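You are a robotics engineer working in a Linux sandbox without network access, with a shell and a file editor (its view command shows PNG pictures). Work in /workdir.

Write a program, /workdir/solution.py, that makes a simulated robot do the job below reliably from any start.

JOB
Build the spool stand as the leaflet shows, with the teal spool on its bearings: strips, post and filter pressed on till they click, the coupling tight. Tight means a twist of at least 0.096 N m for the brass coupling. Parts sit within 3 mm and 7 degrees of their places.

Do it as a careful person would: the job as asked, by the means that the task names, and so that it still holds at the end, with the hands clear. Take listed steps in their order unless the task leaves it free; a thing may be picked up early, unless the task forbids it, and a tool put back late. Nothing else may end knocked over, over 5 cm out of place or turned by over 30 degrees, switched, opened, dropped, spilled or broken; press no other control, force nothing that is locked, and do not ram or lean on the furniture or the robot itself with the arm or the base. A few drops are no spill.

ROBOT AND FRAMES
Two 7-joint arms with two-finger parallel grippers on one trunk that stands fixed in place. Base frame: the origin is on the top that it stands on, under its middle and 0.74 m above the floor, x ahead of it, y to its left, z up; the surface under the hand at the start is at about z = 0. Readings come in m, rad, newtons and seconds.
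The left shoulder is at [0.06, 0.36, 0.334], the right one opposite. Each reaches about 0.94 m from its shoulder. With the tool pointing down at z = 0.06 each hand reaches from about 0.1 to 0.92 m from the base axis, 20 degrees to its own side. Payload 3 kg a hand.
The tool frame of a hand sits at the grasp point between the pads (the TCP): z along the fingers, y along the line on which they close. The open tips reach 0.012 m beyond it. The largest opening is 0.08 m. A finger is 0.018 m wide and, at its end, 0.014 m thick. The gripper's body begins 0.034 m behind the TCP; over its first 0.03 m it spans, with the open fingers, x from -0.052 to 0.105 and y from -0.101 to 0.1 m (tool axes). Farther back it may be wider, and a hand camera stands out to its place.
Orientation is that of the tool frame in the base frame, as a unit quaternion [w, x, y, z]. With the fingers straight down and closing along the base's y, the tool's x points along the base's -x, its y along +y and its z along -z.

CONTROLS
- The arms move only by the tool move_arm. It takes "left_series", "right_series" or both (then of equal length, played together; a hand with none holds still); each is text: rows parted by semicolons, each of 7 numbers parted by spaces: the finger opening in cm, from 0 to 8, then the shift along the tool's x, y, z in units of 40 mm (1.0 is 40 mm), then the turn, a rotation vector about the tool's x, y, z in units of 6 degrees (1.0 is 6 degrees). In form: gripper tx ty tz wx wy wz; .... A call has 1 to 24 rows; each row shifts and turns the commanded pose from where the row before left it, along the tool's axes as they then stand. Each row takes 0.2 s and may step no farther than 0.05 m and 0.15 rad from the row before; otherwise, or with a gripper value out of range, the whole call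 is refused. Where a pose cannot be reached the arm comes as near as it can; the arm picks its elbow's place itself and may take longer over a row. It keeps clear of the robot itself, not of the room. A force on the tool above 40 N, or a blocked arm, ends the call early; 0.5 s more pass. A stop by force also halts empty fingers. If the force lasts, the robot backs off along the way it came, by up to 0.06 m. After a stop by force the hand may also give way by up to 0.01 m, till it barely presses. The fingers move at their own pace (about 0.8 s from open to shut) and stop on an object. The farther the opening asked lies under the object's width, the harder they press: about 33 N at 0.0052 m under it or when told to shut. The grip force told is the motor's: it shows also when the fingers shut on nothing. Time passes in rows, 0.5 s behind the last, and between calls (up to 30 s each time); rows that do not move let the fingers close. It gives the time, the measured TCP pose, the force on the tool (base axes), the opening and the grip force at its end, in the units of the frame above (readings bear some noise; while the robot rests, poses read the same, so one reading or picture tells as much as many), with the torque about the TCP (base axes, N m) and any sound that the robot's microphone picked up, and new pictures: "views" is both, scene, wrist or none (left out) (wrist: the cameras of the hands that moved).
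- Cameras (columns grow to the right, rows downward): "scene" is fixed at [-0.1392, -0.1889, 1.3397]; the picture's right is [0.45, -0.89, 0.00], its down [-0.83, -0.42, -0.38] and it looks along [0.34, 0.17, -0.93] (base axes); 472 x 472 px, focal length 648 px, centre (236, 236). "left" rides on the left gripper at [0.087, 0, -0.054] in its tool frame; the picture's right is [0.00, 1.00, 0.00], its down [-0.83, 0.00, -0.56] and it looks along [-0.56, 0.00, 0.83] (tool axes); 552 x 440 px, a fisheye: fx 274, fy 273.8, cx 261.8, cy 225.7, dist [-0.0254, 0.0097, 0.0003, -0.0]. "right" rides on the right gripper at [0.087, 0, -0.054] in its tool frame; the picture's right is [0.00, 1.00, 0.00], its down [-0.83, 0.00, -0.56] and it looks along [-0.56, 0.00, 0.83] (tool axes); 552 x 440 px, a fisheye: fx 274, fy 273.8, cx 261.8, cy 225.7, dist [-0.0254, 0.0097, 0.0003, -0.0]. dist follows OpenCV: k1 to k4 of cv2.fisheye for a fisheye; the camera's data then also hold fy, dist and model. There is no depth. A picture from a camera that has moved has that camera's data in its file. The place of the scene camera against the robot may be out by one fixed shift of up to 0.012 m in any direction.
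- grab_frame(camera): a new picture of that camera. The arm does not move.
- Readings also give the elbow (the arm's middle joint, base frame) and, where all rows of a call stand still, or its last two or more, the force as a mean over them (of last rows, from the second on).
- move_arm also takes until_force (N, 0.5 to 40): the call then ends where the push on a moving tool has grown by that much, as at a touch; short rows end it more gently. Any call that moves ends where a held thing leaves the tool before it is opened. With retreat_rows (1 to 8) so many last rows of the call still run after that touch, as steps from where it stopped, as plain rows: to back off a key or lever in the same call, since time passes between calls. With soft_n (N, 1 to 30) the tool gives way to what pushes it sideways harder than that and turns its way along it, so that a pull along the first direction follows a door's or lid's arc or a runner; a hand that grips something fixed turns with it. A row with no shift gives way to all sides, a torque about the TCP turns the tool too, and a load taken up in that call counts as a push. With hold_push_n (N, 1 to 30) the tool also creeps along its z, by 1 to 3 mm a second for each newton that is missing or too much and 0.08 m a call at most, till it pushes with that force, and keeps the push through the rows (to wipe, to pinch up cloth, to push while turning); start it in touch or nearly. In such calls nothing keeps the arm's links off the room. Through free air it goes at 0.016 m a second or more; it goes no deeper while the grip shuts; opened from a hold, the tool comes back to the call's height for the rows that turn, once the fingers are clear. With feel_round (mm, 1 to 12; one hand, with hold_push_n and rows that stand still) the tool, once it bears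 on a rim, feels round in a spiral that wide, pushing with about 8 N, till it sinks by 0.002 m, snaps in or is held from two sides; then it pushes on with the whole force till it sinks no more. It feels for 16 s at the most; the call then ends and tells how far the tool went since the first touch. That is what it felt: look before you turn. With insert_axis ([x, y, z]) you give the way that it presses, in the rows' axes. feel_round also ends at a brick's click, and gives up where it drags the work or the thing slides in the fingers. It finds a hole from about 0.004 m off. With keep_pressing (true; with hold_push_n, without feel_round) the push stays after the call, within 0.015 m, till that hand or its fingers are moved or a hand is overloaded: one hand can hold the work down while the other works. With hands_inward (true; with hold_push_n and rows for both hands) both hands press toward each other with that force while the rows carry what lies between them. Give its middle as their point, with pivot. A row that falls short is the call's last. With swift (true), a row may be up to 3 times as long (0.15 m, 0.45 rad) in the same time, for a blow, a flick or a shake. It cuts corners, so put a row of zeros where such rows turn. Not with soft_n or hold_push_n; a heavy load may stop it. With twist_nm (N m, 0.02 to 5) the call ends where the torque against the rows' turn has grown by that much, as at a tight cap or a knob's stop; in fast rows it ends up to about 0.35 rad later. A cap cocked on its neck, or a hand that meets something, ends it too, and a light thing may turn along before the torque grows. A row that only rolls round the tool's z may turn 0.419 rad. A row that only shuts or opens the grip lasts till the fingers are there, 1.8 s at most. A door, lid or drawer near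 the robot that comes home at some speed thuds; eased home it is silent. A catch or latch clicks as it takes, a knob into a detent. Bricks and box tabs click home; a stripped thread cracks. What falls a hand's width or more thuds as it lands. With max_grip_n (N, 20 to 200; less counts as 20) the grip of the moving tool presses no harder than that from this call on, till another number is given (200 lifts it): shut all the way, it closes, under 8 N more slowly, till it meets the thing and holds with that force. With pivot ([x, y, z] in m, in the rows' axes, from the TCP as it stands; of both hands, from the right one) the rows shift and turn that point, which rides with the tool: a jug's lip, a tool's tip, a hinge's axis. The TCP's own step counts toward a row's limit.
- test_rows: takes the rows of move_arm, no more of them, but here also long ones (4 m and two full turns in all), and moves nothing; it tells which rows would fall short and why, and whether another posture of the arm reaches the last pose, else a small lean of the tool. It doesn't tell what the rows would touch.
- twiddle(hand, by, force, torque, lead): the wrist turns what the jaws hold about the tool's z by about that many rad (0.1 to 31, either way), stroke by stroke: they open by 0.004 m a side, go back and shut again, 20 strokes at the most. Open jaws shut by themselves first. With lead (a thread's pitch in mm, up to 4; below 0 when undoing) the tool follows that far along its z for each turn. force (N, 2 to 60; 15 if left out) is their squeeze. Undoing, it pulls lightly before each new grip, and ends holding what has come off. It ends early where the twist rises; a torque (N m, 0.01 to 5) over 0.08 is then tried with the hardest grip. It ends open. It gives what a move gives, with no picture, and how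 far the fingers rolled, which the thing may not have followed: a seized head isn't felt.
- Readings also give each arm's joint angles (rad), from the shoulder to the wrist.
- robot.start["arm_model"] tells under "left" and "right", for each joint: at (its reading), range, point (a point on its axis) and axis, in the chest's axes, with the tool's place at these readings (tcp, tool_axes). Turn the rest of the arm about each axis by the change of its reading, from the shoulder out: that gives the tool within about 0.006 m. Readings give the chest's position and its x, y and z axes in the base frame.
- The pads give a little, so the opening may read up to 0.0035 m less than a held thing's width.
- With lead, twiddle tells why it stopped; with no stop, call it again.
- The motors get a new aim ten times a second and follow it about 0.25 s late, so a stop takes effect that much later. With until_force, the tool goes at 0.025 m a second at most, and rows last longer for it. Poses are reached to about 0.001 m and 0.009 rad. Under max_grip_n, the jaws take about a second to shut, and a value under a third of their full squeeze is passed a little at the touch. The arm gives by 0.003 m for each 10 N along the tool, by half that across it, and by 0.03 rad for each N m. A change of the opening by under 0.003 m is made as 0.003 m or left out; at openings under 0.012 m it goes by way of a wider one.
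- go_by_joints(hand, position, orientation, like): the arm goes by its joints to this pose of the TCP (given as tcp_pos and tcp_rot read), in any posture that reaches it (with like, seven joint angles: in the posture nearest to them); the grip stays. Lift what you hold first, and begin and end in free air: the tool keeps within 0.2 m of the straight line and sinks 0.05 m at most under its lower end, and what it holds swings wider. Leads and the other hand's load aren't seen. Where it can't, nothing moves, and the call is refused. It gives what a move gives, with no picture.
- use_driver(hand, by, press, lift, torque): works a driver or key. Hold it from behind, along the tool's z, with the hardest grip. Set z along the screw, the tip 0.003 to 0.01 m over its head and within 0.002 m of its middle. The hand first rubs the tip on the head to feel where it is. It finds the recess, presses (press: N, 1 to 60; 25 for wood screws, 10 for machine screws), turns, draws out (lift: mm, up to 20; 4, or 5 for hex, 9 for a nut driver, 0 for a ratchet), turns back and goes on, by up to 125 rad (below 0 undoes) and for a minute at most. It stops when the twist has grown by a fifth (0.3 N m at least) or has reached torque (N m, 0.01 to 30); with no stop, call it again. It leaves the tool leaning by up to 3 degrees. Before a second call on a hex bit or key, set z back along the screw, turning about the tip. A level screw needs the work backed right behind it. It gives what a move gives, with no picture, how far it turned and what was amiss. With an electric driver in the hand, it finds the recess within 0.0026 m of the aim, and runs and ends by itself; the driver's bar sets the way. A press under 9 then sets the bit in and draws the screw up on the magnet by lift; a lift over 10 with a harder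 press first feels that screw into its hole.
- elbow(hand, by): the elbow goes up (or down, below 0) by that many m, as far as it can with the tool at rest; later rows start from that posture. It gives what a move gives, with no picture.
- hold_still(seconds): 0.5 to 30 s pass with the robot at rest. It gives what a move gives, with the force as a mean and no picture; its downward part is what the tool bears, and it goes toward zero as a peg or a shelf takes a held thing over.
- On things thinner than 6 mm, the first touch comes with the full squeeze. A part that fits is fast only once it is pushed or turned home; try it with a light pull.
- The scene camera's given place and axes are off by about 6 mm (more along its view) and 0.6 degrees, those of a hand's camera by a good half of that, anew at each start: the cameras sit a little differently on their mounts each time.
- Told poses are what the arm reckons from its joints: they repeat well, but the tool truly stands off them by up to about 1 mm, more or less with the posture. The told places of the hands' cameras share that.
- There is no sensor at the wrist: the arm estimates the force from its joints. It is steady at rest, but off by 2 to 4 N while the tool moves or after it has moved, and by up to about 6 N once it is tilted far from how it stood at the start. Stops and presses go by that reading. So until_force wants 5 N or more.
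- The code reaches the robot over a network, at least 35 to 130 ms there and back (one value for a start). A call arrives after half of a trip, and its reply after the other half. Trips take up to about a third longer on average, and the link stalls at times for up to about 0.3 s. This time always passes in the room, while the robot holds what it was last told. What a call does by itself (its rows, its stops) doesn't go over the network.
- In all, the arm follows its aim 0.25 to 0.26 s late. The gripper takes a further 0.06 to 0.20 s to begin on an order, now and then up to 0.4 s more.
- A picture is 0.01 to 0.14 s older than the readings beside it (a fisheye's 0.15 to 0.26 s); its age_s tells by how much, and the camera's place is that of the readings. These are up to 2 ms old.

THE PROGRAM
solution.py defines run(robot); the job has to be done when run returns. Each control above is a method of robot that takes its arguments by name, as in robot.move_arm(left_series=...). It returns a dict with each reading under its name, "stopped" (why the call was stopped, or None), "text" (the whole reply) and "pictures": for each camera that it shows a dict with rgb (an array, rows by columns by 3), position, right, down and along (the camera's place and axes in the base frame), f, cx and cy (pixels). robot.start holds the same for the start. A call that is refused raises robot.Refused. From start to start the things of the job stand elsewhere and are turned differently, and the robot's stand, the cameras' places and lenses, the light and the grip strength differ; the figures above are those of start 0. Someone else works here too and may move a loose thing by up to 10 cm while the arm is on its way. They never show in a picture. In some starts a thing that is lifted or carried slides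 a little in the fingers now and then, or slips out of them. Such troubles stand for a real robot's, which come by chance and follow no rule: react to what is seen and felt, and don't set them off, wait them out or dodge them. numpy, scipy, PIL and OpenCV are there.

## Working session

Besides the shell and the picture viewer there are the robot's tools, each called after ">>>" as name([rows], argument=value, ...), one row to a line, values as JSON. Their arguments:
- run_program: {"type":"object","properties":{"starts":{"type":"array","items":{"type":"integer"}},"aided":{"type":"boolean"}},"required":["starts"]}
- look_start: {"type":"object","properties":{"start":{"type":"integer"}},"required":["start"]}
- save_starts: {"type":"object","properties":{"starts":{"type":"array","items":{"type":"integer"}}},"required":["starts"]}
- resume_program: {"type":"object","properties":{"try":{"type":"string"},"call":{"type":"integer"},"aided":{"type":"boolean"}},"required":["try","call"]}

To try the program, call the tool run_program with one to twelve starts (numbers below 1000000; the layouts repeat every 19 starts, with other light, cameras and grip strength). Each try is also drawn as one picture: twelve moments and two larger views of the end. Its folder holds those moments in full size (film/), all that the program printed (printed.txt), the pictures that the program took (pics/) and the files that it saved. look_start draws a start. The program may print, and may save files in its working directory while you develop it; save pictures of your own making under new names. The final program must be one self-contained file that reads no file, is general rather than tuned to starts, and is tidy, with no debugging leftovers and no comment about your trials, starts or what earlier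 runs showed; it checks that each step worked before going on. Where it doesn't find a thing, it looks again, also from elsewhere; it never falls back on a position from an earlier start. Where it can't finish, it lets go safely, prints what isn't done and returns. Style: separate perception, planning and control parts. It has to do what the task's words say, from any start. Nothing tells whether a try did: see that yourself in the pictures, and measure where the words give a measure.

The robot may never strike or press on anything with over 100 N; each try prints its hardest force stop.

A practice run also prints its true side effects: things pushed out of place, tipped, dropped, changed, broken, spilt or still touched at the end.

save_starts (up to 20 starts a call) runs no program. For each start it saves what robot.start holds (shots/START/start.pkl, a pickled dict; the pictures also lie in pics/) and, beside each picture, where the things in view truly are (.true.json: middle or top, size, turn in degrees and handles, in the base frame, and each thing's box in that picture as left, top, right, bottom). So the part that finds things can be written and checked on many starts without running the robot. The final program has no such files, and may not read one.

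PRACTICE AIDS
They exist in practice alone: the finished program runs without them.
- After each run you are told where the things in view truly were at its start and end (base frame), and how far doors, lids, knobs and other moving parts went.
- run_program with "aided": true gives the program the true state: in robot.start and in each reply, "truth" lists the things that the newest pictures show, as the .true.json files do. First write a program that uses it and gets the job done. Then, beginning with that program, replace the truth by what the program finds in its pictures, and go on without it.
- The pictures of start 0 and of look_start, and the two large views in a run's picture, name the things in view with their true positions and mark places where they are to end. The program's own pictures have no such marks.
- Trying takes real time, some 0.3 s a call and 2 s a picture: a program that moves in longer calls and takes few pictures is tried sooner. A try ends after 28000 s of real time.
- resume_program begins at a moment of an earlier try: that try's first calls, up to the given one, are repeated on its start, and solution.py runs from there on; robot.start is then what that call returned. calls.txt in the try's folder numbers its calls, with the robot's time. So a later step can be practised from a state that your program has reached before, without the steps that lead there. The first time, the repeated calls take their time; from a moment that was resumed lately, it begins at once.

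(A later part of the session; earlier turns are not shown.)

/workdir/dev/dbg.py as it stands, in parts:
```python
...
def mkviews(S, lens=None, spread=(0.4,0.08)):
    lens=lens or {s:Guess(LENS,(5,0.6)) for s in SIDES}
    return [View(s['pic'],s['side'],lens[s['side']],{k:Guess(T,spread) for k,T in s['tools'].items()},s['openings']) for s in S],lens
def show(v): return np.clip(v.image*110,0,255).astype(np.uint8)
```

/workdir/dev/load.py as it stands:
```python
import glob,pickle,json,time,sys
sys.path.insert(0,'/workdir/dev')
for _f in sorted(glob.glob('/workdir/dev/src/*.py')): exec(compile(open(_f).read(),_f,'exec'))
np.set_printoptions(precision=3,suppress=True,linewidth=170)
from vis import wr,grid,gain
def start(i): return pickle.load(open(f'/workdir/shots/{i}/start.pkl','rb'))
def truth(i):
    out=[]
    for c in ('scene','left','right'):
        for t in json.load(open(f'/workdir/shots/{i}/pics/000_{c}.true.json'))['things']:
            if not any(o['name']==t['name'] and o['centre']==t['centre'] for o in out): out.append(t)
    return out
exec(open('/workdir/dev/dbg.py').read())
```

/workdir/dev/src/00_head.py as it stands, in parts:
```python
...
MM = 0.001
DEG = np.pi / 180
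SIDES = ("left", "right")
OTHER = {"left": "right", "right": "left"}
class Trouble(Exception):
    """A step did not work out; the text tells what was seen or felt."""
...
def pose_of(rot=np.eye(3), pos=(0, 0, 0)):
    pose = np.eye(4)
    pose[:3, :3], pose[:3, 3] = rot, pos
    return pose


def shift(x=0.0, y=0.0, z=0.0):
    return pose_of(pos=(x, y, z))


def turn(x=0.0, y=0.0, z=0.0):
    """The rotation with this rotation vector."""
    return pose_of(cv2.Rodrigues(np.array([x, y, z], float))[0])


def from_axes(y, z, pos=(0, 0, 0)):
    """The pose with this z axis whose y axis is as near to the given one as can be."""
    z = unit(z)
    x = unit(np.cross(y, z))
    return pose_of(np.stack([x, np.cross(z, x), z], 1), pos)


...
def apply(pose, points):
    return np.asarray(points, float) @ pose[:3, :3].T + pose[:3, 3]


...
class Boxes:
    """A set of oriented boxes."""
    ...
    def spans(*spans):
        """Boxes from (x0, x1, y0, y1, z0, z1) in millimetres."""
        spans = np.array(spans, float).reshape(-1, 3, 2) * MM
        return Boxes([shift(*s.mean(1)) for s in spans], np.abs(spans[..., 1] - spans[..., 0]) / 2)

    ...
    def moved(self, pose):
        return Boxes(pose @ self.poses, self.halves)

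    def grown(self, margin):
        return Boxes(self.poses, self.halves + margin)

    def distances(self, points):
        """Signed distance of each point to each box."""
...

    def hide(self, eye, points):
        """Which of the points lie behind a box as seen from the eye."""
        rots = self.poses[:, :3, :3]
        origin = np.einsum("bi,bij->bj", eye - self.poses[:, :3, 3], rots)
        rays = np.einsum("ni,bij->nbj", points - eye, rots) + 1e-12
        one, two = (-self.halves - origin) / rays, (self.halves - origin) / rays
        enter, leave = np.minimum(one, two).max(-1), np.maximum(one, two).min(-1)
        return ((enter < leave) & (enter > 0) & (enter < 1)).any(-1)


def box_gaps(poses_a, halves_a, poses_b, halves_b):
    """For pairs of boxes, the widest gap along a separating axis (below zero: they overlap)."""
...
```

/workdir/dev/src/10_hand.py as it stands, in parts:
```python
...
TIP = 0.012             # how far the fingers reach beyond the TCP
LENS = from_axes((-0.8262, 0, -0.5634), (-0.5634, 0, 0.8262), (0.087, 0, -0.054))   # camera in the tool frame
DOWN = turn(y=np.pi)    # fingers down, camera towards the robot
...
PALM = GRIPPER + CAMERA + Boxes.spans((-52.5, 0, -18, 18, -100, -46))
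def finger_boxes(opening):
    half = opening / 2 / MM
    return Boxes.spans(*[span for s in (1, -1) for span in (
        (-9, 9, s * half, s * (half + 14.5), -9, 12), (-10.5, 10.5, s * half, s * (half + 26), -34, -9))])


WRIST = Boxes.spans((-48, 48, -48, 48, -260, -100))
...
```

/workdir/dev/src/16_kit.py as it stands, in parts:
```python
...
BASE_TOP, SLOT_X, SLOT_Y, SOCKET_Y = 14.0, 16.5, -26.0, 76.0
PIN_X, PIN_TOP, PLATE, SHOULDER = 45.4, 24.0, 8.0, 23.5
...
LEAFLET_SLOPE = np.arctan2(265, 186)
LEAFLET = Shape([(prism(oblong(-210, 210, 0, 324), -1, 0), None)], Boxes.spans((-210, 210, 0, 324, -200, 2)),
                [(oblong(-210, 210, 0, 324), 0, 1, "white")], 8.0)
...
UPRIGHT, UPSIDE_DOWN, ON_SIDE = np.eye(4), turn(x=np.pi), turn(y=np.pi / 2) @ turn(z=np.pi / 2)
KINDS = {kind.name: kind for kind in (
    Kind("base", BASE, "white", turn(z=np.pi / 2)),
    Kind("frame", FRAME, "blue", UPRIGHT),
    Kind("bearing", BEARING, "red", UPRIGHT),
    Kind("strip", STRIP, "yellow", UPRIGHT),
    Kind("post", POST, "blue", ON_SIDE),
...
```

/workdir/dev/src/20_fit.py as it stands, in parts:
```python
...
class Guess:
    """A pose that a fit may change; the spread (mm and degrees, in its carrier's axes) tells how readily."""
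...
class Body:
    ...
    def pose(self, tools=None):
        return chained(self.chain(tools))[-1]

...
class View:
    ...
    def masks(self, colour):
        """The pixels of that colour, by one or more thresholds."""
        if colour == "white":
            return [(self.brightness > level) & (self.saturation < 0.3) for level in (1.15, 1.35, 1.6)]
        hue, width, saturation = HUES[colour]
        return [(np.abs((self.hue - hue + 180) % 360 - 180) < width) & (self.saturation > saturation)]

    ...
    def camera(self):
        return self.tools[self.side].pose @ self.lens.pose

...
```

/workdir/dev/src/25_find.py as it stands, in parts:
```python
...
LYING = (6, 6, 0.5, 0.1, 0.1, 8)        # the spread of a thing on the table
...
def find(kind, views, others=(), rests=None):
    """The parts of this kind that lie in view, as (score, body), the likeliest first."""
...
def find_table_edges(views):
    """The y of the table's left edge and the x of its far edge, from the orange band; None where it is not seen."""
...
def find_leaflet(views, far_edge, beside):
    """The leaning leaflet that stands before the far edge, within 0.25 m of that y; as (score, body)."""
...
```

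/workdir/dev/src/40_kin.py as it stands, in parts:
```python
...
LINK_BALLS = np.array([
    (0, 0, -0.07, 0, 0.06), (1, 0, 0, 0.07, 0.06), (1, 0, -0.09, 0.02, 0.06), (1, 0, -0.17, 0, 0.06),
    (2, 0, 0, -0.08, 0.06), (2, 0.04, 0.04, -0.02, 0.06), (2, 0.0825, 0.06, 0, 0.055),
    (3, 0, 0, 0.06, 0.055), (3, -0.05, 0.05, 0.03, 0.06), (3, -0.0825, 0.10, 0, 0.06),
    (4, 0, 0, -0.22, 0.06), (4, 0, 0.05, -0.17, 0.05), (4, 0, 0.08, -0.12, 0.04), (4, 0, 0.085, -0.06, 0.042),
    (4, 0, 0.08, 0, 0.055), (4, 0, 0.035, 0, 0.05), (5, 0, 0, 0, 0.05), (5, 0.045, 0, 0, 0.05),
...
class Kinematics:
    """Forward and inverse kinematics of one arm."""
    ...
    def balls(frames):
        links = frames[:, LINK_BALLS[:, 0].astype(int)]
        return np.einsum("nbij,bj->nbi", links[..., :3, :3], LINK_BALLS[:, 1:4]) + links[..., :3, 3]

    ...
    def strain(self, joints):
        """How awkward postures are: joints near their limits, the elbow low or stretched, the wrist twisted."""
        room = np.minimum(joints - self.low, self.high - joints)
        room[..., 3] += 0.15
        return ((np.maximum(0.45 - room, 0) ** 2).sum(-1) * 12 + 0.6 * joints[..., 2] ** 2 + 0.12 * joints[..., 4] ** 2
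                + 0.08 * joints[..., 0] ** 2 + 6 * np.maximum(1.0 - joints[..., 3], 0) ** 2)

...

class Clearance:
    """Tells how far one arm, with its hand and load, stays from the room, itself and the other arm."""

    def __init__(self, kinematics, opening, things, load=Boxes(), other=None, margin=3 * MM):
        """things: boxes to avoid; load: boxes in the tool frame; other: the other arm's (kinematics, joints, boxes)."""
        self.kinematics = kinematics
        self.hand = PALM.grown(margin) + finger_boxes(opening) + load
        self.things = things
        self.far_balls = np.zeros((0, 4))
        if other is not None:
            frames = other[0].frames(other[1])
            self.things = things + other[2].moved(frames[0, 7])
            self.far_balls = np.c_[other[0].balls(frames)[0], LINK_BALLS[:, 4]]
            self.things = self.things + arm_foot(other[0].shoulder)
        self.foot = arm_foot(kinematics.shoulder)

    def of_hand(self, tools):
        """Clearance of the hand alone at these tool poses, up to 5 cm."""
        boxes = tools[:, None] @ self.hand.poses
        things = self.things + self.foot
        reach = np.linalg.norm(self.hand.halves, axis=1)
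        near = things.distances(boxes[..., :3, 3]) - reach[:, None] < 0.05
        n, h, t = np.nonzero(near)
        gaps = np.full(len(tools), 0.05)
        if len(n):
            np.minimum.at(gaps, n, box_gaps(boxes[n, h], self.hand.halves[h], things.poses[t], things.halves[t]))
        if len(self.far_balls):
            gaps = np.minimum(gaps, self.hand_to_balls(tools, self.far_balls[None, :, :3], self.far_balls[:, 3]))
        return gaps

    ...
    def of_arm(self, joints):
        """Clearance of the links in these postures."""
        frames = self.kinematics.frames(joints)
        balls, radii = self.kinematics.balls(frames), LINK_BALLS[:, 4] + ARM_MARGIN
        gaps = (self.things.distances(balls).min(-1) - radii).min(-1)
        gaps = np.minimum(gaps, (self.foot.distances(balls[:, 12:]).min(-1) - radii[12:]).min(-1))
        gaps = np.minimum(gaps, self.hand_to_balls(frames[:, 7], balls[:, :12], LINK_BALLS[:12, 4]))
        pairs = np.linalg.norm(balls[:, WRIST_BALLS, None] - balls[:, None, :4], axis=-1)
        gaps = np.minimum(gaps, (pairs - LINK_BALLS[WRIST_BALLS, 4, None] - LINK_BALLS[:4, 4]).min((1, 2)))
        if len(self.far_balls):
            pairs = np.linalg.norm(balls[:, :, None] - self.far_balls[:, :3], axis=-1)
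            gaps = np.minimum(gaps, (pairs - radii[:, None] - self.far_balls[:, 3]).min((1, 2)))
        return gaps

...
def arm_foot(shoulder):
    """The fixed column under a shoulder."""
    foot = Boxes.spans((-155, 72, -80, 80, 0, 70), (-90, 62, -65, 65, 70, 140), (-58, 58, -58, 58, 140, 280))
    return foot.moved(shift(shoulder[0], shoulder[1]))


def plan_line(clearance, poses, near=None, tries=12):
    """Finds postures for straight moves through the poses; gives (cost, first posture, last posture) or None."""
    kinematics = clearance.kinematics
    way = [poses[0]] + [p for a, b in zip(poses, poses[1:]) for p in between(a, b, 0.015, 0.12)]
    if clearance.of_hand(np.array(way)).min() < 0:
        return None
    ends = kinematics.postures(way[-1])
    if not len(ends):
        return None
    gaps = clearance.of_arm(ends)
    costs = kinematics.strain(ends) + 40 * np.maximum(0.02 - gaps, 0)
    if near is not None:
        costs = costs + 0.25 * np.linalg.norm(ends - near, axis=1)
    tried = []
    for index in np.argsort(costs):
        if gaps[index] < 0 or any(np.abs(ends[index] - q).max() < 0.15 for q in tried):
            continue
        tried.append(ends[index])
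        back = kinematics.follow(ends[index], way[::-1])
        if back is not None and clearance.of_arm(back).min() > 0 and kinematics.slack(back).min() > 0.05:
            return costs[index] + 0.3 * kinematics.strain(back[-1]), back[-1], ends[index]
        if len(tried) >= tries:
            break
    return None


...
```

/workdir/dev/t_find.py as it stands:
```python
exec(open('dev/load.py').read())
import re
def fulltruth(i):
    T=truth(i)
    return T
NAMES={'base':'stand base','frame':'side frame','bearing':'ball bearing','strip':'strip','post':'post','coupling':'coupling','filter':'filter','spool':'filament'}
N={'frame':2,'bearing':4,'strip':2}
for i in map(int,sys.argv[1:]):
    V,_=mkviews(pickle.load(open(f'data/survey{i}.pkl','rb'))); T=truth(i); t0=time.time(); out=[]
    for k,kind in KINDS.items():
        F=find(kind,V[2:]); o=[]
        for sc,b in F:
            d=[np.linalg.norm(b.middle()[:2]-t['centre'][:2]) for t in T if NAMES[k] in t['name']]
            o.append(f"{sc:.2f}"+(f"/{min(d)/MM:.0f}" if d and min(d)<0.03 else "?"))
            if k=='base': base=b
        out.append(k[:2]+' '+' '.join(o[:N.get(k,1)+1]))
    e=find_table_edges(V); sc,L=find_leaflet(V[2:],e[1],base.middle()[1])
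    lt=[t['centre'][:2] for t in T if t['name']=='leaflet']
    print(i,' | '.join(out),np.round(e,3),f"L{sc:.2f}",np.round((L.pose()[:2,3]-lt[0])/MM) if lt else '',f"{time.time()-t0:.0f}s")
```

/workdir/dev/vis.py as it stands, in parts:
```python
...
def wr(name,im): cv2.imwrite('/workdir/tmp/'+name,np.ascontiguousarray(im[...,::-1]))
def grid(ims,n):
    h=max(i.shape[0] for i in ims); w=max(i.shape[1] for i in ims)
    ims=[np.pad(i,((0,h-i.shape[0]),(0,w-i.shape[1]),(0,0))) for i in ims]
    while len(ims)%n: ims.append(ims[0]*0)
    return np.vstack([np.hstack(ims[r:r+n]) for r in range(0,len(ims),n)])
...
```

View /workdir/tmp/a.png

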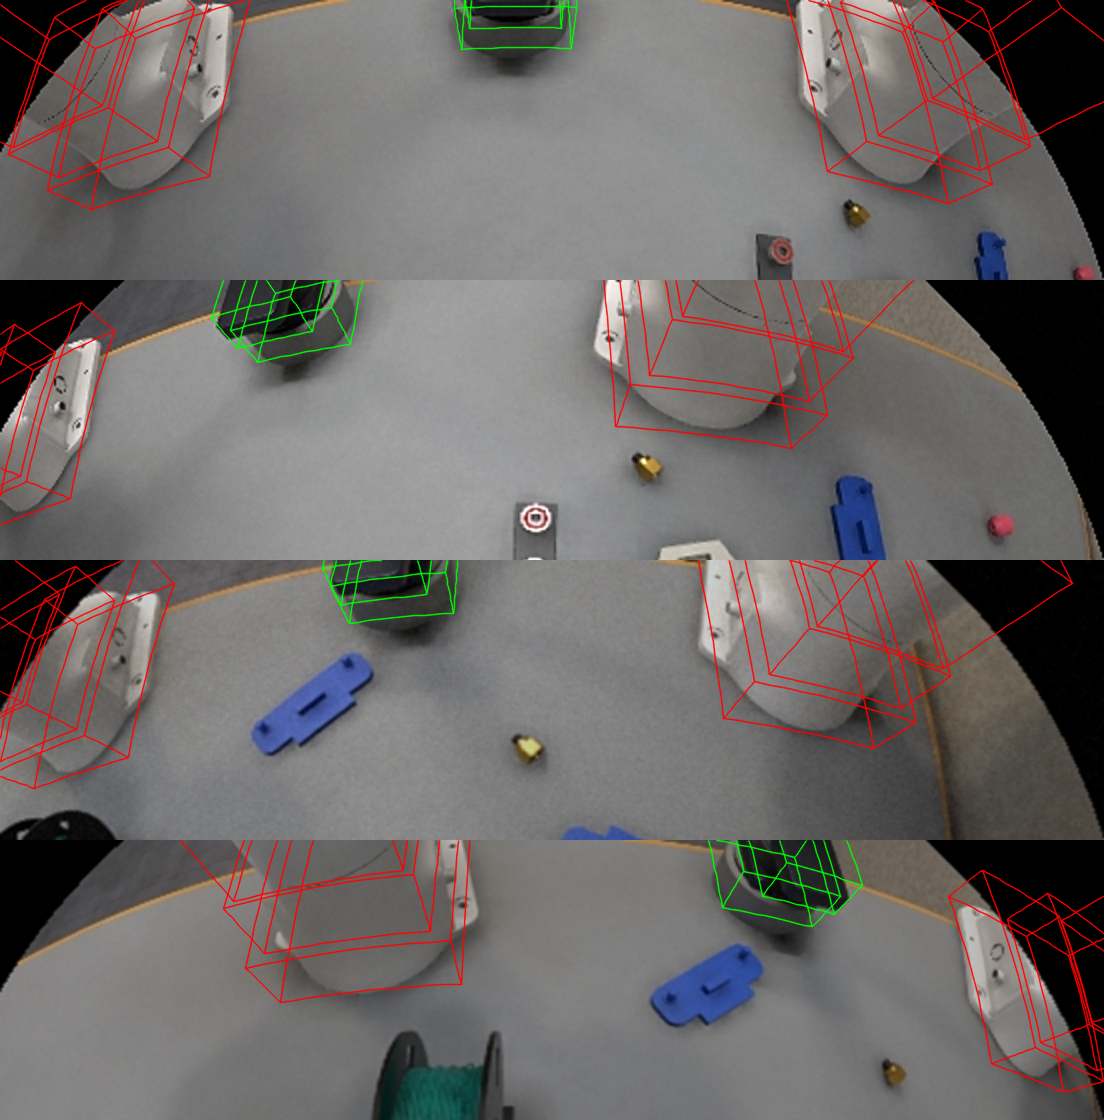

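```bash
cd /workdir
cat > dev/src/30_cell.py <<'E'
# ======================================================================================
# What is known of the room and the things in it
# ======================================================================================

TABLE = Boxes.spans((-400, 1200, -1500, 1500, -100, 0))
CAMERA_POLE = Boxes.spans((-60, 48, -48, 48, 0, 70), (-150, 55, -45, 45, 70, 130), (-250, 20, -120, 45, 130, 1300))


class Part(Body):
    """A body of the kit."""

    def __init__(self, kind, pose):
        super().__init__(kind.shape, pose, LYING)
        self.kind = kind

    def hand_to(self, carrier, pose, *spread):
        self.carrier, self.place = carrier, Guess(pose, spread)


class Cell:
    """The fixed obstacles and the parts."""

    def __init__(self, hands):
        """Till the survey has told more, only the air between and above the hands counts as free."""
        self.left_edge = max(hands["left"][1, 3] + 0.125, 0.49)
        self.far_edge = max(hand[0, 3] for hand in hands.values()) + 0.07
        self.fixtures = Boxes.spans((100, 1200, -1500, 1500, 0, 190))
        self.parts = []

    def room(self):
        walls = Boxes.spans((-400, 1200, self.left_edge / MM + 5, 2000, 0, 1500), (self.far_edge / MM + 5, 2000, -1500, 1500, 0, 1500))
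        return TABLE + CAMERA_POLE + walls + self.fixtures

    def of_kind(self, name):
        return [part for part in self.parts if part.kind.name == name]

    def held_by(self, side):
        return next((part for part in self.parts if part.carrier == side), None)

    def standing(self):
        return [part for part in self.parts if part.carrier not in SIDES]

    def obstacles(self, without=()):
        return sum((part.shape.boxes.moved(part.pose()) for part in self.standing() if part not in without), self.room())

    def is_open_table(self, body):
        """Whether a body lies on the table, clear of the fixtures and of the other parts."""
        middle = body.middle()
        others = [part for part in self.standing() if part.kind.name != "base" or middle[2] < BASE_TOP * MM]
        boxes = sum((part.shape.boxes.moved(part.pose()) for part in others), self.fixtures + CAMERA_POLE)
        return -0.1 < middle[0] < self.far_edge and middle[1] < self.left_edge and boxes.distances(middle[None]).min() > 3 * MM


def furnish(cell, views):
    """Enters the walls, the leaflet, the base and the spool into the cell."""
    left_edge, far_edge = find_table_edges(views)
    bases, spools = (find(KINDS[name], views) for name in ("base", "spool"))
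    if None in (left_edge, far_edge) or not bases or bases[0][0] < 0.6 or not spools or spools[0][0] < 0.5:
        raise Trouble("the table's edges, the base or the spool are not in sight")
    base, spool = Part(KINDS["base"], bases[0][1].pose()), Part(KINDS["spool"], spools[0][1].pose())
    score, leaflet = find_leaflet(views, far_edge, base.middle()[1])
    if score < 0.4:
        raise Trouble("the leaflet is not in sight")
    # To the right of the spool lie the things of another job, with a leaflet of their own.
    corner = apply(leaflet.pose(), (0.21, 0, 0))
    other_leaflet = Boxes.spans((0, 900, 0, 324, -200, 2)).moved(shift(*corner) @ turn(z=-np.pi / 2) @ turn(x=LEAFLET_SLOPE))
    other_things = Boxes.spans((250, 600, -1200, spool.middle()[1] / MM - 75, 0, 45))
    cell.left_edge, cell.far_edge, cell.parts = left_edge, far_edge, [base, spool]
    cell.fixtures = LEAFLET.boxes.moved(leaflet.pose()) + other_leaflet + other_things


def loose_parts(cell, kind, views, count, rests=None):
    """Enters up to so many parts of this kind that the views show on the open table."""
    found = []
    for score, body in find(kind, views, cell.standing(), rests):
        if score > 0.4 and len(found) < count and cell.is_open_table(body):
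            found.append(Part(kind, body.pose()))
            cell.parts.append(found[-1])
    return found


E
cat > dev/src/45_grasps.py <<'E'
# ======================================================================================
# Planning: grasps, hand-overs and places to look from
# ======================================================================================

X, Y, Z = np.eye(3)


class Grasp:
    """Where the tool is in a part's own frame, how wide the part is there, and how far the fingers open for it."""

    def __init__(self, tip, approach, camera, width, tilt=0.0, spare=8.0):
        """tip: the deepest point of the finger tips, in mm. A tilt above zero, in degrees, raises the camera."""
        raised = 9 * MM * abs(np.sin(tilt * DEG))
        square = from_axes(np.cross(approach, camera), approach, np.multiply(tip, MM))
        self.pose = square @ shift(z=-raised) @ turn(y=tilt * DEG) @ shift(z=-TIP)
        self.width, self.opening, self.tilt = width * MM, min(width + spare, 80) * MM, tilt

    def hand(self, opening):
        return (PALM + WRIST + finger_boxes(opening)).moved(self.pose)


def spins(count):
    return [turn(z=2 * np.pi * k / count) for k in range(count)]


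class Handling:
    """How a kind of part is handled: grasps to pick it up, grasps to fit it, and the turns that leave it the same."""

    def __init__(self, picks, holds, symmetries):
        self.picks, self.holds, self.symmetries = picks, holds, symmetries

    def pairs(self):
        """The picks and holds that leave room for each other, with the room between the hands' bodies."""
        for pick, hold in itertools.product(self.picks, self.holds):
            one, two = pick.hand(pick.opening), hold.hand(hold.opening)
            a, b = np.indices((len(one), len(two))).reshape(2, -1)
            gaps = box_gaps(one.poses[a], one.halves[a], two.poses[b], two.halves[b]).reshape(len(one), -1)
            room = min(gaps[:-4].min(), gaps[:, :-4].min())
            if gaps.min() > 1.5 * MM and room > 6 * MM:
                yield pick, hold, room


HANDLING = {
    "frame": Handling([Grasp((0, -9.5, 8.9), -Z, -Y, 28, tilt) for tilt in (-10, -20, -30)],
                      [Grasp((0, 1, 4), -Y, s * X, 8, tilt, 7) for s in (1, -1) for tilt in (0, 15, -15)], [UPRIGHT]),
    "bearing": Handling([Grasp((0, 0, -3), -Z, s * X, 22, 0, 6) for s in (1, -1)],
                        [Grasp((0, -4, -3), -Y, s * Z, 22, tilt, 6) for s in (1, -1) for tilt in (-30, -20, 20, 30)], spins(12)),
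    "strip": Handling([Grasp((s * 40, 0, 1.2), -Z, s * X, 28, tilt) for s in (1, -1) for tilt in (-15, -25, -32)],
                      [Grasp((0, 9.5, 4.5), -Y, s * X, 9, 0, 7) for s in (1, -1)], spins(2)),
    "post": Handling([Grasp((0, -7, 24), -Y, -Z, 26, tilt) for tilt in (0, -15, -28)],
                     [Grasp((0, 0, 52), -Z, s * X, 20, tilt) for s in (1, -1) for tilt in (0, 15)], spins(2)),
    "coupling": Handling([Grasp((0, -7, -4), -Y, -Z, 20.8, tilt) for tilt in (-10, -20)],
                         [Grasp((0, 0, 6.5), -Z, s * X, 18) for s in (1, -1)], spins(6)),
    "filter": Handling([Grasp((0, -8, 0), -Y, -Z, 22, tilt) for tilt in (-10, -20)],
                       [Grasp((0, 0, 12), -Z, s * X, 22) for s in (1, -1)], spins(12)),
}


def plan_handover(clearances, giver, pick, hold, near, rng, wanted=12):
    """A pose in the air at which one hand can take the part from the other.

    Gives (cost, the part's pose, the giver's posture, the taker's posture before it closes in), or None.
    """
    taker = OTHER[giver]
    found = []
    for attempt in range(4000):
        place = near + rng.normal(size=3) * (0.05, 0.07, 0.03) * (1 + attempt / 1500)
        part = pose_of(Rotation.random(rng=rng).as_matrix(), place)
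        tools = {giver: part @ pick.pose, taker: part @ hold.pose}
        if max(tool[2, 2] for tool in tools.values()) > -0.25 or tools["left"][1, 2] > tools["right"][1, 2]:
            continue
        if not all(len(clearances[side].kinematics.postures(tool, 0.3)) for side, tool in tools.items()):
            continue
        away = {side: tool @ shift(z=-HANDOVER_RUN) for side, tool in tools.items()}
        giving = plan_line(clearances[giver], [away[giver], tools[giver]], tries=2)
        taking = giving and plan_line(clearances[taker].beside(clearances[giver], giving[2]), [away[taker], tools[taker]], tries=2)
        if taking:
            found.append((giving[0] + taking[0] + 3 * np.linalg.norm(place - near), part, giving[2], taking[1]))
        if len(found) >= wanted:
            break
    return min(found, key=lambda plan: plan[0], default=None)


HANDOVER_RUN = 0.055


def viewpoints(target, distances, slants):
    """Tool poses whose camera has the target well in sight, from these distances and angles off the vertical."""
    for yaw, distance, slant, low in itertools.product(np.arange(18) * 20 * DEG, distances, slants, (-15, 0, 15)):
        tilt = 34 + low - slant
        tool = turn(z=yaw) @ DOWN @ turn(y=tilt * DEG)
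        if -28 <= tilt <= 40:
            yield shift(*target - apply(tool @ LENS @ turn(x=-low * DEG), (0, 0, distance))) @ tool


def plan_look(clearance, tools, penalty, near, wanted=6):
    """Of the tool poses, one that is easy to reach and has a small penalty; gives its posture or None."""
    tools = np.array(list(tools))
    tools = tools[clearance.of_hand(tools) > 10 * MM]
    options = []
    for tool in tools:
        postures = clearance.kinematics.postures(tool, 0.15)[:40:4]
        if len(postures):
            costs = penalty(tool) + clearance.kinematics.strain(postures) + 0.3 * np.linalg.norm(postures - near, axis=1)
            options.append((costs.min(), postures[np.argsort(costs)]))
    for _, postures in sorted(options, key=lambda option: option[0]):
        free = clearance.of_arm(postures) > 10 * MM
        if free.any():
            return postures[free][0]
    return None


E
python3 - <<'E'
p='/workdir/dev/src/40_kin.py'
s=open(p).read()
a=s.index("class Clearance:"); b=s.index("    def of_hand(self")
s=s[:a]+'''class Clearance:
    """Tells how far one arm, with its hand and load, stays from the room, itself and the other arm."""

    def __init__(self, kinematics, opening, things, load=Boxes(), margin=3 * MM):
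        """things: the boxes to avoid; load: boxes in the tool frame."""
        self.kinematics, self.things = kinematics, things
        self.hand = PALM.grown(margin) + finger_boxes(opening) + load
        self.foot = arm_foot(kinematics.shoulder)
        self.far_hand, self.far_balls = Boxes(), np.zeros((0, 4))

    def beside(self, other, joints, with_hand=False):
        """The same, while the other arm stands in that posture; its hand counts for this hand only if told so."""
        both, frames = copy.copy(self), other.kinematics.frames(joints)
        both.far_hand = other.hand.moved(frames[0, 7])
        both.far_balls = np.c_[other.kinematics.balls(frames)[0], LINK_BALLS[:, 4]]
        both.things = self.things + both.far_hand if with_hand else self.things
        return both

'''+s[b:]
s=s.replace("gaps = (self.things.distances(balls).min(-1) - radii).min(-1)","gaps = ((self.things.near(balls, 0.15) + self.far_hand + TABLE).distances(balls).min(-1) - radii).min(-1)")
s=s.replace("foot = Boxes.spans((-155, 72, -80, 80, 0, 70), (-90, 62, -65, 65, 70, 140), (-58, 58, -58, 58, 140, 280))",
 "foot = Boxes.spans((-155, 10, -97, 97, 0, 25), (-155, 72, -48, 48, 0, 140), (-130, 48, -72, 72, 0, 140),\n                       (-58, 58, -58, 58, 140, 280))")
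s=s.replace('''    ends = kinematics.postures(way[-1])
    if not len(ends):
        return None
''','''    ends = kinematics.postures(way[-1])
    if not len(ends) or not len(kinematics.postures(way[0])):
        return None
    ends = ends[::1 + len(ends) // 60]
''')
open(p,'w').write(s)
p='/workdir/dev/src/00_head.py'
s=open(p).read()
s=s.replace('''    def hide(self''','''    def near(self, points, distance):
        """Those of the boxes that may come within this distance of the box round the points."""
        points = points.reshape(-1, 3)
        low, high = points.min(0) - distance, points.max(0) + distance
        extents = np.einsum("bij,bj->bi", np.abs(self.poses[:, :3, :3]), self.halves)
        keep = ((self.poses[:, :3, 3] + extents > low) & (self.poses[:, :3, 3] - extents < high)).all(1)
        return Boxes(self.poses[keep], self.halves[keep])

    def hide(self''')
open(p,'w').write(s)
E
python3 - <<'E'
exec(open('dev/load.py').read())
for k,h in HANDLING.items():
    print(k,[(h.picks.index(p),p.tilt,h.holds.index(q),q.tilt,round(r/MM)) for p,q,r in h.pairs()])
E
```

```text
frame [(0, -10, 0, 0, 15), (0, -10, 1, 15, 14), (0, -10, 2, -15, 14), (0, -10, 3, 0, 15), (0, -10, 4, 15, 14), (0, -10, 5, -15, 14), (1, -20, 0, 0, 27), (1, -20, 1, 15, 25), (1, -20, 2, -15, 25), (1, -20, 3, 0, 27), (1, -20, 4, 15, 25), (1, -20, 5, -15, 25), (2, -30, 0, 0, 40), (2, -30, 1, 15, 38), (2, -30, 2, -15, 38), (2, -30, 3, 0, 40), (2, -30, 4, 15, 38), (2, -30, 5, -15, 38)]
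bearing [(0, 0, 4, -30, 22), (0, 0, 5, -20, 17), (1, 0, 4, -30, 22), (1, 0, 5, -20, 17)]
strip [(1, -25, 0, 0, 10), (1, -25, 1, 0, 10), (2, -32, 0, 0, 8), (2, -32, 1, 0, 16), (4, -25, 0, 0, 10), (4, -25, 1, 0, 10), (5, -32, 0, 0, 16), (5, -32, 1, 0, 8)]
post [(0, 0, 0, 0, 10), (0, 0, 1, 15, 10), (0, 0, 2, 0, 10), (0, 0, 3, 15, 10), (1, -15, 0, 0, 21), (1, -15, 1, 15, 21), (1, -15, 2, 0, 21), (1, -15, 3, 15, 21), (2, -28, 0, 0, 32), (2, -28, 1, 15, 32), (2, -28, 2, 0, 32), (2, -28, 3, 15, 32)]
coupling [(0, -10, 0, 0.0, 15), (0, -10, 1, 0.0, 15), (1, -20, 0, 0.0, 20), (1, -20, 1, 0.0, 20)]
filter [(0, -10, 0, 0.0, 13), (0, -10, 1, 0.0, 13), (1, -20, 0, 0.0, 18), (1, -20, 1, 0.0, 18)]
```

```bash
cd /workdir && python3 - <<'E'
p='/workdir/dev/src/45_grasps.py'
s=open(p).read()
s=s.replace("Grasp((0, -4, -3), -Y, s * Z, 22, tilt, 6) for s in (1, -1) for tilt in (-30, -20, 20, 30)]","Grasp((0, -10, -4.8), -Y, -Z, 22, tilt, 6) for tilt in (-20, -30)]")
s=s.replace('''def plan_handover(''','''class Seat:
    """Where a part belongs on its carrier, and the way there: offsets in the carrier's axes, in mm, the farthest first."""

    def __init__(self, carrier, pose, *way):
        self.carrier, self.pose, self.way = carrier, pose, np.array(way) * MM

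    def at(self, offset=(0, 0, 0)):
        """The part's pose in the base frame when it stands off its place by that much."""
        return self.carrier.pose() @ shift(*offset) @ self.pose


PICK_HEIGHT = 0.065


def plan_pick(clearance, pose, grasp, symmetries, near=None):
    """The easiest way to come down on a part with this grasp: (cost, symmetry, posture above it), or None."""
    plans = []
    for symmetry in symmetries:
        tool = pose @ symmetry @ grasp.pose
        plan = tool[2, 2] < -0.75 and plan_line(clearance, [shift(z=PICK_HEIGHT) @ tool, tool], near, tries=5)
        if plan:
            plans.append((plan[0], symmetry, plan[1]))
    return min(plans, key=lambda plan: plan[0], default=None)


def plan_fitting(clearance, seat, hold, symmetries):
    """The easiest way to bring a part to its seat; hold is the tool in the part's frame. Gives (cost, symmetry, posture)."""
    plans = []
    for symmetry in symmetries:
        tools = [seat.at(offset) @ symmetry @ hold for offset in seat.way]
        plan = tools[0][2, 2] < -0.75 and plan_line(clearance, tools, tries=5)
        if plan:
            plans.append((plan[0] + 2 * (1 + tools[0][2, 2]), symmetry, plan[1]))
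    return min(plans, key=lambda plan: plan[0], default=None)


def plan_transfers(cell, kinematics, part, seat):
    """The ways to pick the part with one hand and fit it with the other, as (cost, picking side, pick, hold), the best first."""
    handling, plans = HANDLING[part.kind.name], []
    things = cell.obstacles(without=[part])
    for side in SIDES:
        picks = {pick: plan_pick(Clearance(kinematics[side], pick.opening, things), part.pose(), pick, handling.symmetries)
                 for pick in handling.picks}
        holds = {hold: plan_fitting(Clearance(kinematics[OTHER[side]], hold.opening, things), seat, hold.pose, handling.symmetries)
                 for hold in handling.holds if any(picks.values())}
        plans += [(picks[pick][0] + holds[hold][0] + 40 * max(0.025 - room, 0), side, pick, hold)
                  for pick, hold, room in handling.pairs() if picks[pick] and holds[hold]]
    return sorted(plans, key=lambda plan: plan[0])


def plan_handover(''')
s+='''def frame_seat(base, side):
    attitude = turn(z=np.pi * (side < 0)) @ from_axes(Z, X, ((SLOT_X - PLATE / 2) * MM, 0, (BASE_TOP + SHOULDER) * MM))
    return Seat(base, shift(y=SLOT_Y * MM) @ attitude, (0, 0, 70), (0, 0, 0))


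def bearing_seat(frame, end):
    return Seat(frame, shift(end * PIN_X * MM, 0, 13 * MM) @ turn(y=np.pi), (0, 50, 19), (0, 0, 19), (0, 0, 0))


def strip_seat(frame):
    return Seat(frame, shift(z=17 * MM), (0, 55, 13), (0, 0, 13), (0, 0, 9.5))


def post_seat(base):
    return Seat(base, shift(0, SOCKET_Y * MM, 4 * MM), (0, 0, 65), (0, 0, 0))


def coupling_seat(post):
    return Seat(post, shift(z=70 * MM), (0, 0, 50), (0, 0, 0))


def filter_seat(coupling):
    return Seat(coupling, shift(z=16 * MM), (0, 0, 45), (0, 0, 0))


'''
open(p,'w').write(s)
E
cat > dev/mkcells.py <<'E'
exec(open('dev/load.py').read())
out={}
for i in range(19):
    S=pickle.load(open(f'data/survey{i}.pkl','rb')); V,_=mkviews(S)
    cell=Cell(S[0]['tools']); furnish(cell,V)
    for k,n in (('frame',2),('strip',2),('post',1),('bearing',4),('filter',1),('coupling',1)):
        f=loose_parts(cell,KINDS[k],V[2:],n)
        T=truth(i); nm={'frame':'side frame','bearing':'ball bearing'}.get(k,k)
        d=[min([np.linalg.norm(b.middle()[:2]-t['centre'][:2]) for t in T if nm in t['name']],default=9) for b in f]
        if len(f)<n or max(d)>0.012: print(i,k,d,[np.round(b.middle(),3) for b in f])
    out[i]=dict(le=cell.left_edge,fe=cell.far_edge,fx=(cell.fixtures.poses,cell.fixtures.halves),parts=[(p.kind.name,p.pose()) for p in cell.parts])
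pickle.dump(out,open('data/cells.pkl','wb'))
E
cat >> dev/dbg.py <<'E'
def cell_of(i):
    d=pickle.load(open('/workdir/data/cells.pkl','rb'))[i]
    c=Cell({'left':np.eye(4)}); c.left_edge,c.far_edge,c.fixtures=d['le'],d['fe'],Boxes(*d['fx']); c.parts=[Part(KINDS[k],T) for k,T in d['parts']]
    return c
E
time python3 dev/mkcells.py
```

```text
2 coupling [9] [array([0.176, 0.11 , 0.009])]
6 bearing [] []Traceback (most recent call last):
  File "/workdir/dev/mkcells.py", line 5, in <module>
    cell=Cell(S[0]['tools']); furnish(cell,V)
                              ~~~~~~~^^^^^^^^
  File "/workdir/dev/src/30_cell.py", line 59, in furnish
    raise Trouble("the table's edges, the base or the spool are not in sight")
Trouble: the table's edges, the base or the spool are not in sight

real	1m21.574s
user	1m28.330s
sys	0m1.032s
```

```bash
cd /workdir && sed -i "s/if k=='base': base=b/if k=='base': base=F[0][1]/" dev/t_find.py && (python3 dev/t_find.py 6 7 8 9 10 11 12 > /tmp/o1 2>&1 & python3 dev/t_find.py 13 14 15 16 17 18 > /tmp/o2 2>&1; wait; cat /tmp/o1 /tmp/o2)
```

```text
6 ba 0.97/3 0.28? | fr 0.74/5 0.61/6 | be 0.37/7 0.35/6 0.35/7 0.34/7 | st 0.80/5 0.76/6 | po 0.54/2 | co 0.60/2 0.49? | fi 0.60/2 0.51? | sp 0.68/4 [0.532 0.74 ] L0.75 [-95.  -3.] 7s
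7 ba 1.00/3 | fr 0.92/3 0.84/4 | be 0.68/2 0.67/2 0.62/2 0.56/2 | st 0.95/4 0.91/5 | po 0.79/4 | co 0.80/4 0.40? | fi 0.87/3 0.71? | sp 0.84/3 [0.532 0.746] L0.79 [-92.  -9.] 7s
8 ba 0.99/5 0.32? | fr 0.89/9 0.83/11 0.21? | be 0.72/7 0.72/7 0.71/9 0.67/9 | st 0.96/4 0.96/3 | po 0.71/5 | co 0.79/3 0.19? | fi 0.95/3 0.38? | sp 0.92/6 [0.629 0.74 ] L0.84 [-98.  -9.] 8s
9 ba 0.99/1 0.20? | fr 0.92/3 0.90/7 | be 0.79/0 0.78/0 0.75/0 0.65/1 | st 0.98/1 0.95/4 | po 0.69/2 | co 0.64/5 0.31? | fi 0.89/1 0.32? | sp 0.93/2 [0.573 0.692] L0.82 [-95.   1.] 8s
10 ba 1.00/2 0.16? | fr 0.92/1 0.78/4 | be 0.77/2 0.74/2 0.65/2 0.52/4 | st 0.93/3 0.87/1 | po 0.67/3 | co 0.68/3 0.38? | fi 0.88/5 0.54? | sp 0.73/1 [0.531 0.74 ] L0.84 [-98.   2.] 7s
11 ba 1.00/5 0.20? | fr 0.93/9 0.88/7 | be 0.78/6 0.78/6 0.77/5 0.71/7 | st 0.96/5 0.91/2 | po 0.82/6 | co 0.79/4 0.40? | fi 0.91/4 0.46? | sp 0.92/6 [0.532 0.735] L0.89 [-99.  -8.] 7s
12 ba 0.97/2 0.34? | fr 0.91/2 0.61/10 | be 0.56/6 0.55/6 0.54/5 0.53/6 | st 0.93/2 0.91/1 | po 0.65/1 | co 0.80/2 0.35? | fi 0.61/10 0.57? | sp 0.66/5 [0.527 0.742] L0.82 [-94.   4.] 6s
13 ba 1.00/1 0.35? | fr 0.90/8 0.84/6 | be 0.79/2 0.78/2 0.76/2 0.74/2 | st 0.96/1 0.88/1 | po 0.71/0 | co 0.43/2 0.38? | fi 0.98/1 0.59? | sp 0.88/2 [0.533 0.691] L0.78 [-96.  -1.] 7s
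14 ba 1.00/2 0.15? | fr 0.86/5 0.85/6 | be 0.66/3 0.64/3 0.58/2 0.55/3 | st 0.96/1 0.91/2 | po 0.81/4 | co 0.75/1 0.37? | fi 0.90/4 0.70? | sp 0.93/2 [0.535 0.742] L0.87 [-93.   0.] 7s
15 ba 0.99/5 0.23? | fr 0.91/4 0.79/3 | be 0.69/3 0.68/5 0.67/4 0.61/4 | st 0.91/4 0.84/3 | po 0.77/3 | co 0.91/6 0.29? | fi 0.74/7 0.55? | sp 0.87/3 [0.524 0.736] L0.90 [-100.    2.] 7s
16 ba 0.99/1 0.20? | fr 0.90/3 0.83/5 | be 0.58/1 0.52/1 0.52/2 0.50/1 | st 0.93/2 0.72/2 | po 0.70/1 | co 0.79/2 0.32? | fi 0.80/1 0.23? | sp 0.92/5 [0.525 0.743] L0.88 [-95.   1.] 7s
17 ba 1.00/5 0.35? | fr 0.90/4 0.76/7 0.23? | be 0.80/5 0.79/4 0.77/5 0.66/4 | st 0.94/3 0.86/3 | po 0.86/3 | co 0.76/5 0.37? | fi 0.79/7 0.62? | sp 0.86/5 [0.923 0.738] L0.87 [-99.  -4.] 7s
18 ba 1.00/1 0.20? | fr 0.88/7 0.87/3 | be 0.54/3 0.51/3 0.51/2 0.46/3 | st 0.91/4 0.75/6 | po 0.81/2 | co 0.86/3 0.44? | fi 0.75/5 0.69? | sp 0.74/0 [0.528 0.74 ] L0.87  7s
```

```bash
cd /workdir && python3 - <<'E'
exec(open('dev/load.py').read())
ims=[]
for i,k in ((9,0),(9,3),(6,3),(13,3),(4,0),(4,3)):
    V,_=mkviews(pickle.load(open(f'data/survey{i}.pkl','rb'))); view=V[k]
    mask = view.masks("orange")[0].astype(np.uint8)
    thin = mask & ~cv2.dilate(cv2.morphologyEx(mask, cv2.MORPH_OPEN, np.ones((9, 9))), np.ones((5, 5)))
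    im=show(view); im[thin>0]=(0,255,0); ims.append(im)
wr('a.png',grid(ims,3))
E
```

```text
(no output)
```

View /workdir/tmp/a.png

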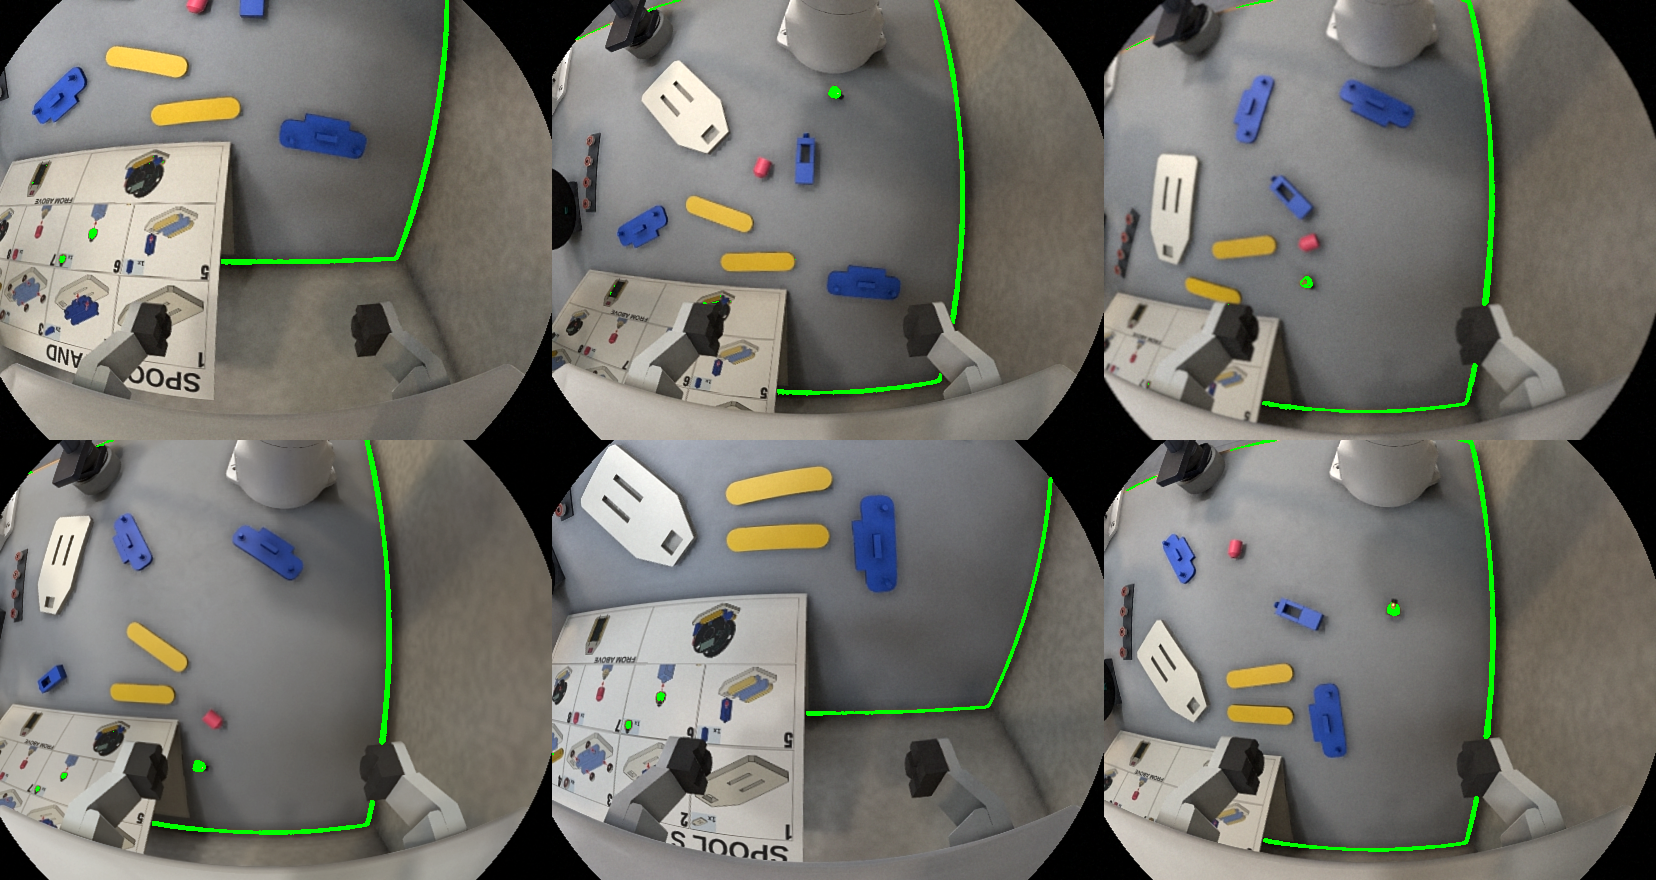

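```bash
cd /workdir && sed -i 's/furnish(cell,V)/furnish(cell,V[2:])/' dev/mkcells.py && sed -i 's/if score > 0.4 and len(found)/if score > 0.3 and len(found)/' dev/src/30_cell.py && time python3 dev/mkcells.py && cat > dev/t_plan.py <<'E'
exec(open('dev/load.py').read())
for i in map(int,sys.argv[1:]):
    s=start(i); K={k:Kinematics(k,s) for k in SIDES}; c=cell_of(i); base=c.of_kind('base')[0]; out=[]; t0=time.time()
    def go(part,seat):
        P=plan_transfers(c,K,part,seat)
        if P: out.append(f"{part.kind.name[:2]}:{P[0][1][0]}{P[0][0]:.1f}")
        else:
            h=HANDLING[part.kind.name]; th=c.obstacles([part])
            pk=''.join(sd[0] for sd in SIDES if any(plan_pick(Clearance(K[sd],g.opening,th),part.pose(),g,h.symmetries) for g in h.picks))
            pl=''.join(sd[0] for sd in SIDES if any(plan_fitting(Clearance(K[sd],g.opening,th),seat,g.pose,h.symmetries) for g in h.holds))
            out.append(f"{part.kind.name[:2]}:XX({pk}/{pl})")
        part.hand_to(seat.carrier,seat.pose,0,0)
    F=c.of_kind('frame')
    for f,sd in zip(F,(1,-1)): go(f,frame_seat(base,sd))
    for b,(f,e) in zip(c.of_kind('bearing'),itertools.product(F,(1,-1))): go(b,bearing_seat(f,e))
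    for st,f in zip(c.of_kind('strip'),F): go(st,strip_seat(f))
    po,co,fi=(c.of_kind(k)[0] for k in ('post','coupling','filter'))
    go(po,post_seat(base)); go(co,coupling_seat(po)); go(fi,filter_seat(co))
    print(i,' '.join(out),f"{time.time()-t0:.0f}s",flush=True)
E
export OMP_NUM_THREADS=1 OPENBLAS_NUM_THREADS=1; (python3 dev/t_plan.py 0 1 2 3 4 5 6 7 8 9 > /tmp/o1 2>&1 & python3 dev/t_plan.py 10 11 12 13 14 15 16 17 18 > /tmp/o2 2>&1; wait; cat /tmp/o1 /tmp/o2)
```

```text
2 coupling [9] [array([0.176, 0.11 , 0.009])]
0 fr:l1.2 fr:r1.2 be:XX(lr/) be:l2.1 be:XX(/lr) be:XX(/lr) st:l1.1 st:XX(/lr) po:l0.3 co:XX(/lr) fi:XX(/lr) 2s
1 fr:r0.4 fr:r0.2 be:XX(l/) be:XX(/lr) be:l0.8 be:l0.9 st:r0.9 st:XX(/lr) po:l0.9 co:r0.5 fi:r0.5 2s
2 fr:l2.0 fr:r0.6 be:l1.0 be:r0.9 be:l1.1 be:r0.9 st:XX(r/lr) st:XX(lr/lr) po:XX(/lr) co:r0.4 fi:r0.5 2s
3 fr:r0.6 fr:l0.1 be:l0.9 be:l1.1 be:l1.1 be:l1.8 st:l0.8 st:XX(/lr) po:r0.7 co:r0.6 fi:l1.9 2s
4 fr:r0.2 fr:l0.9 be:l0.8 be:XX(lr/) be:r1.3 be:l1.3 st:l0.9 st:l0.8 po:r0.2 co:r0.6 fi:l2.2 2s
5 fr:l0.1 fr:l1.1 be:XX(/lr) be:r1.4 be:l0.9 be:l1.2 st:r1.1 st:XX(/lr) po:r0.3 co:XX(/lr) fi:r0.6 2s
6 fr:r0.3 fr:l0.6 be:l1.0 be:r1.0 be:l0.8 be:l0.9 st:l0.9 st:XX(/lr) po:r0.2 co:r0.6 fi:l0.8 2s
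7 fr:r0.2 fr:r1.8 be:l0.8 be:l0.9 be:r1.5 be:r1.1 st:r0.9 st:l2.6 po:XX(lr/) co:l2.1 fi:r0.7 1s
8 fr:XX(/lr) fr:XX(/lr) be:l0.9 be:l0.8 be:l0.8 be:l1.0 st:r0.8 st:l0.7 po:r0.2 co:XX(/lr) fi:l0.7 1s
9 fr:l0.8 fr:l0.9 be:XX(/lr) be:XX(/lr) be:XX(lr/) be:l1.8 st:l0.8 st:l1.6 po:l0.4 co:XX(r/r) fi:XX(/r) 2s
10 fr:r0.2 fr:r0.3 be:l0.9 be:l0.9 be:XX(lr/) be:r5.1 st:l0.8 st:XX(lr/) po:l0.3 co:l1.0 fi:r2.3 2s
11 fr:r0.2 fr:l0.7 be:l0.9 be:l1.1 be:XX(lr/) be:l1.8 st:r0.8 st:XX(/lr) po:r0.3 co:XX(/lr) fi:l0.8 2s
12 fr:l0.1 fr:r1.7 be:l1.2 be:r1.5 be:l1.3 be:l1.0 st:l0.8 st:r0.8 po:l0.5 co:l0.8 fi:r1.0 2s
13 fr:XX(/lr) fr:r0.5 be:l2.9 be:XX(lr/) be:XX(lr/) be:l0.9 st:XX(/lr) st:r0.6 po:l0.4 co:XX(/lr) fi:XX(/lr) 2s
14 fr:r0.4 fr:r3.7 be:l2.0 be:l2.5 be:l1.6 be:l1.7 st:XX(lr/lr) st:l1.4 po:r0.3 co:r0.4 fi:l0.5 1s
15 fr:r0.7 fr:r0.6 be:l0.9 be:l1.0 be:l1.1 be:l1.6 st:l1.0 st:l1.2 po:r0.3 co:r0.5 fi:r0.7 3s
16 fr:r1.1 fr:l1.3 be:l1.6 be:r0.9 be:l1.1 be:r1.0 st:XX(/lr) st:l0.9 po:l0.1 co:r0.4 fi:l0.7 2s
17 fr:l1.2 fr:r2.0 be:r2.9 be:r1.5 be:r1.6 be:l2.1 st:XX(l/l) st:XX(/lr) po:XX(/lr) co:r5.8 fi:l1.4 2s
18 fr:r0.3 fr:l0.1 be:l1.2 be:r0.9 be:l0.9 be:r0.9 st:r0.7 st:XX(/lr) po:l0.4 co:XX(/lr) fi:l0.7 2s
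real	2m22.470s
user	2m28.672s
sys	0m1.758s
```

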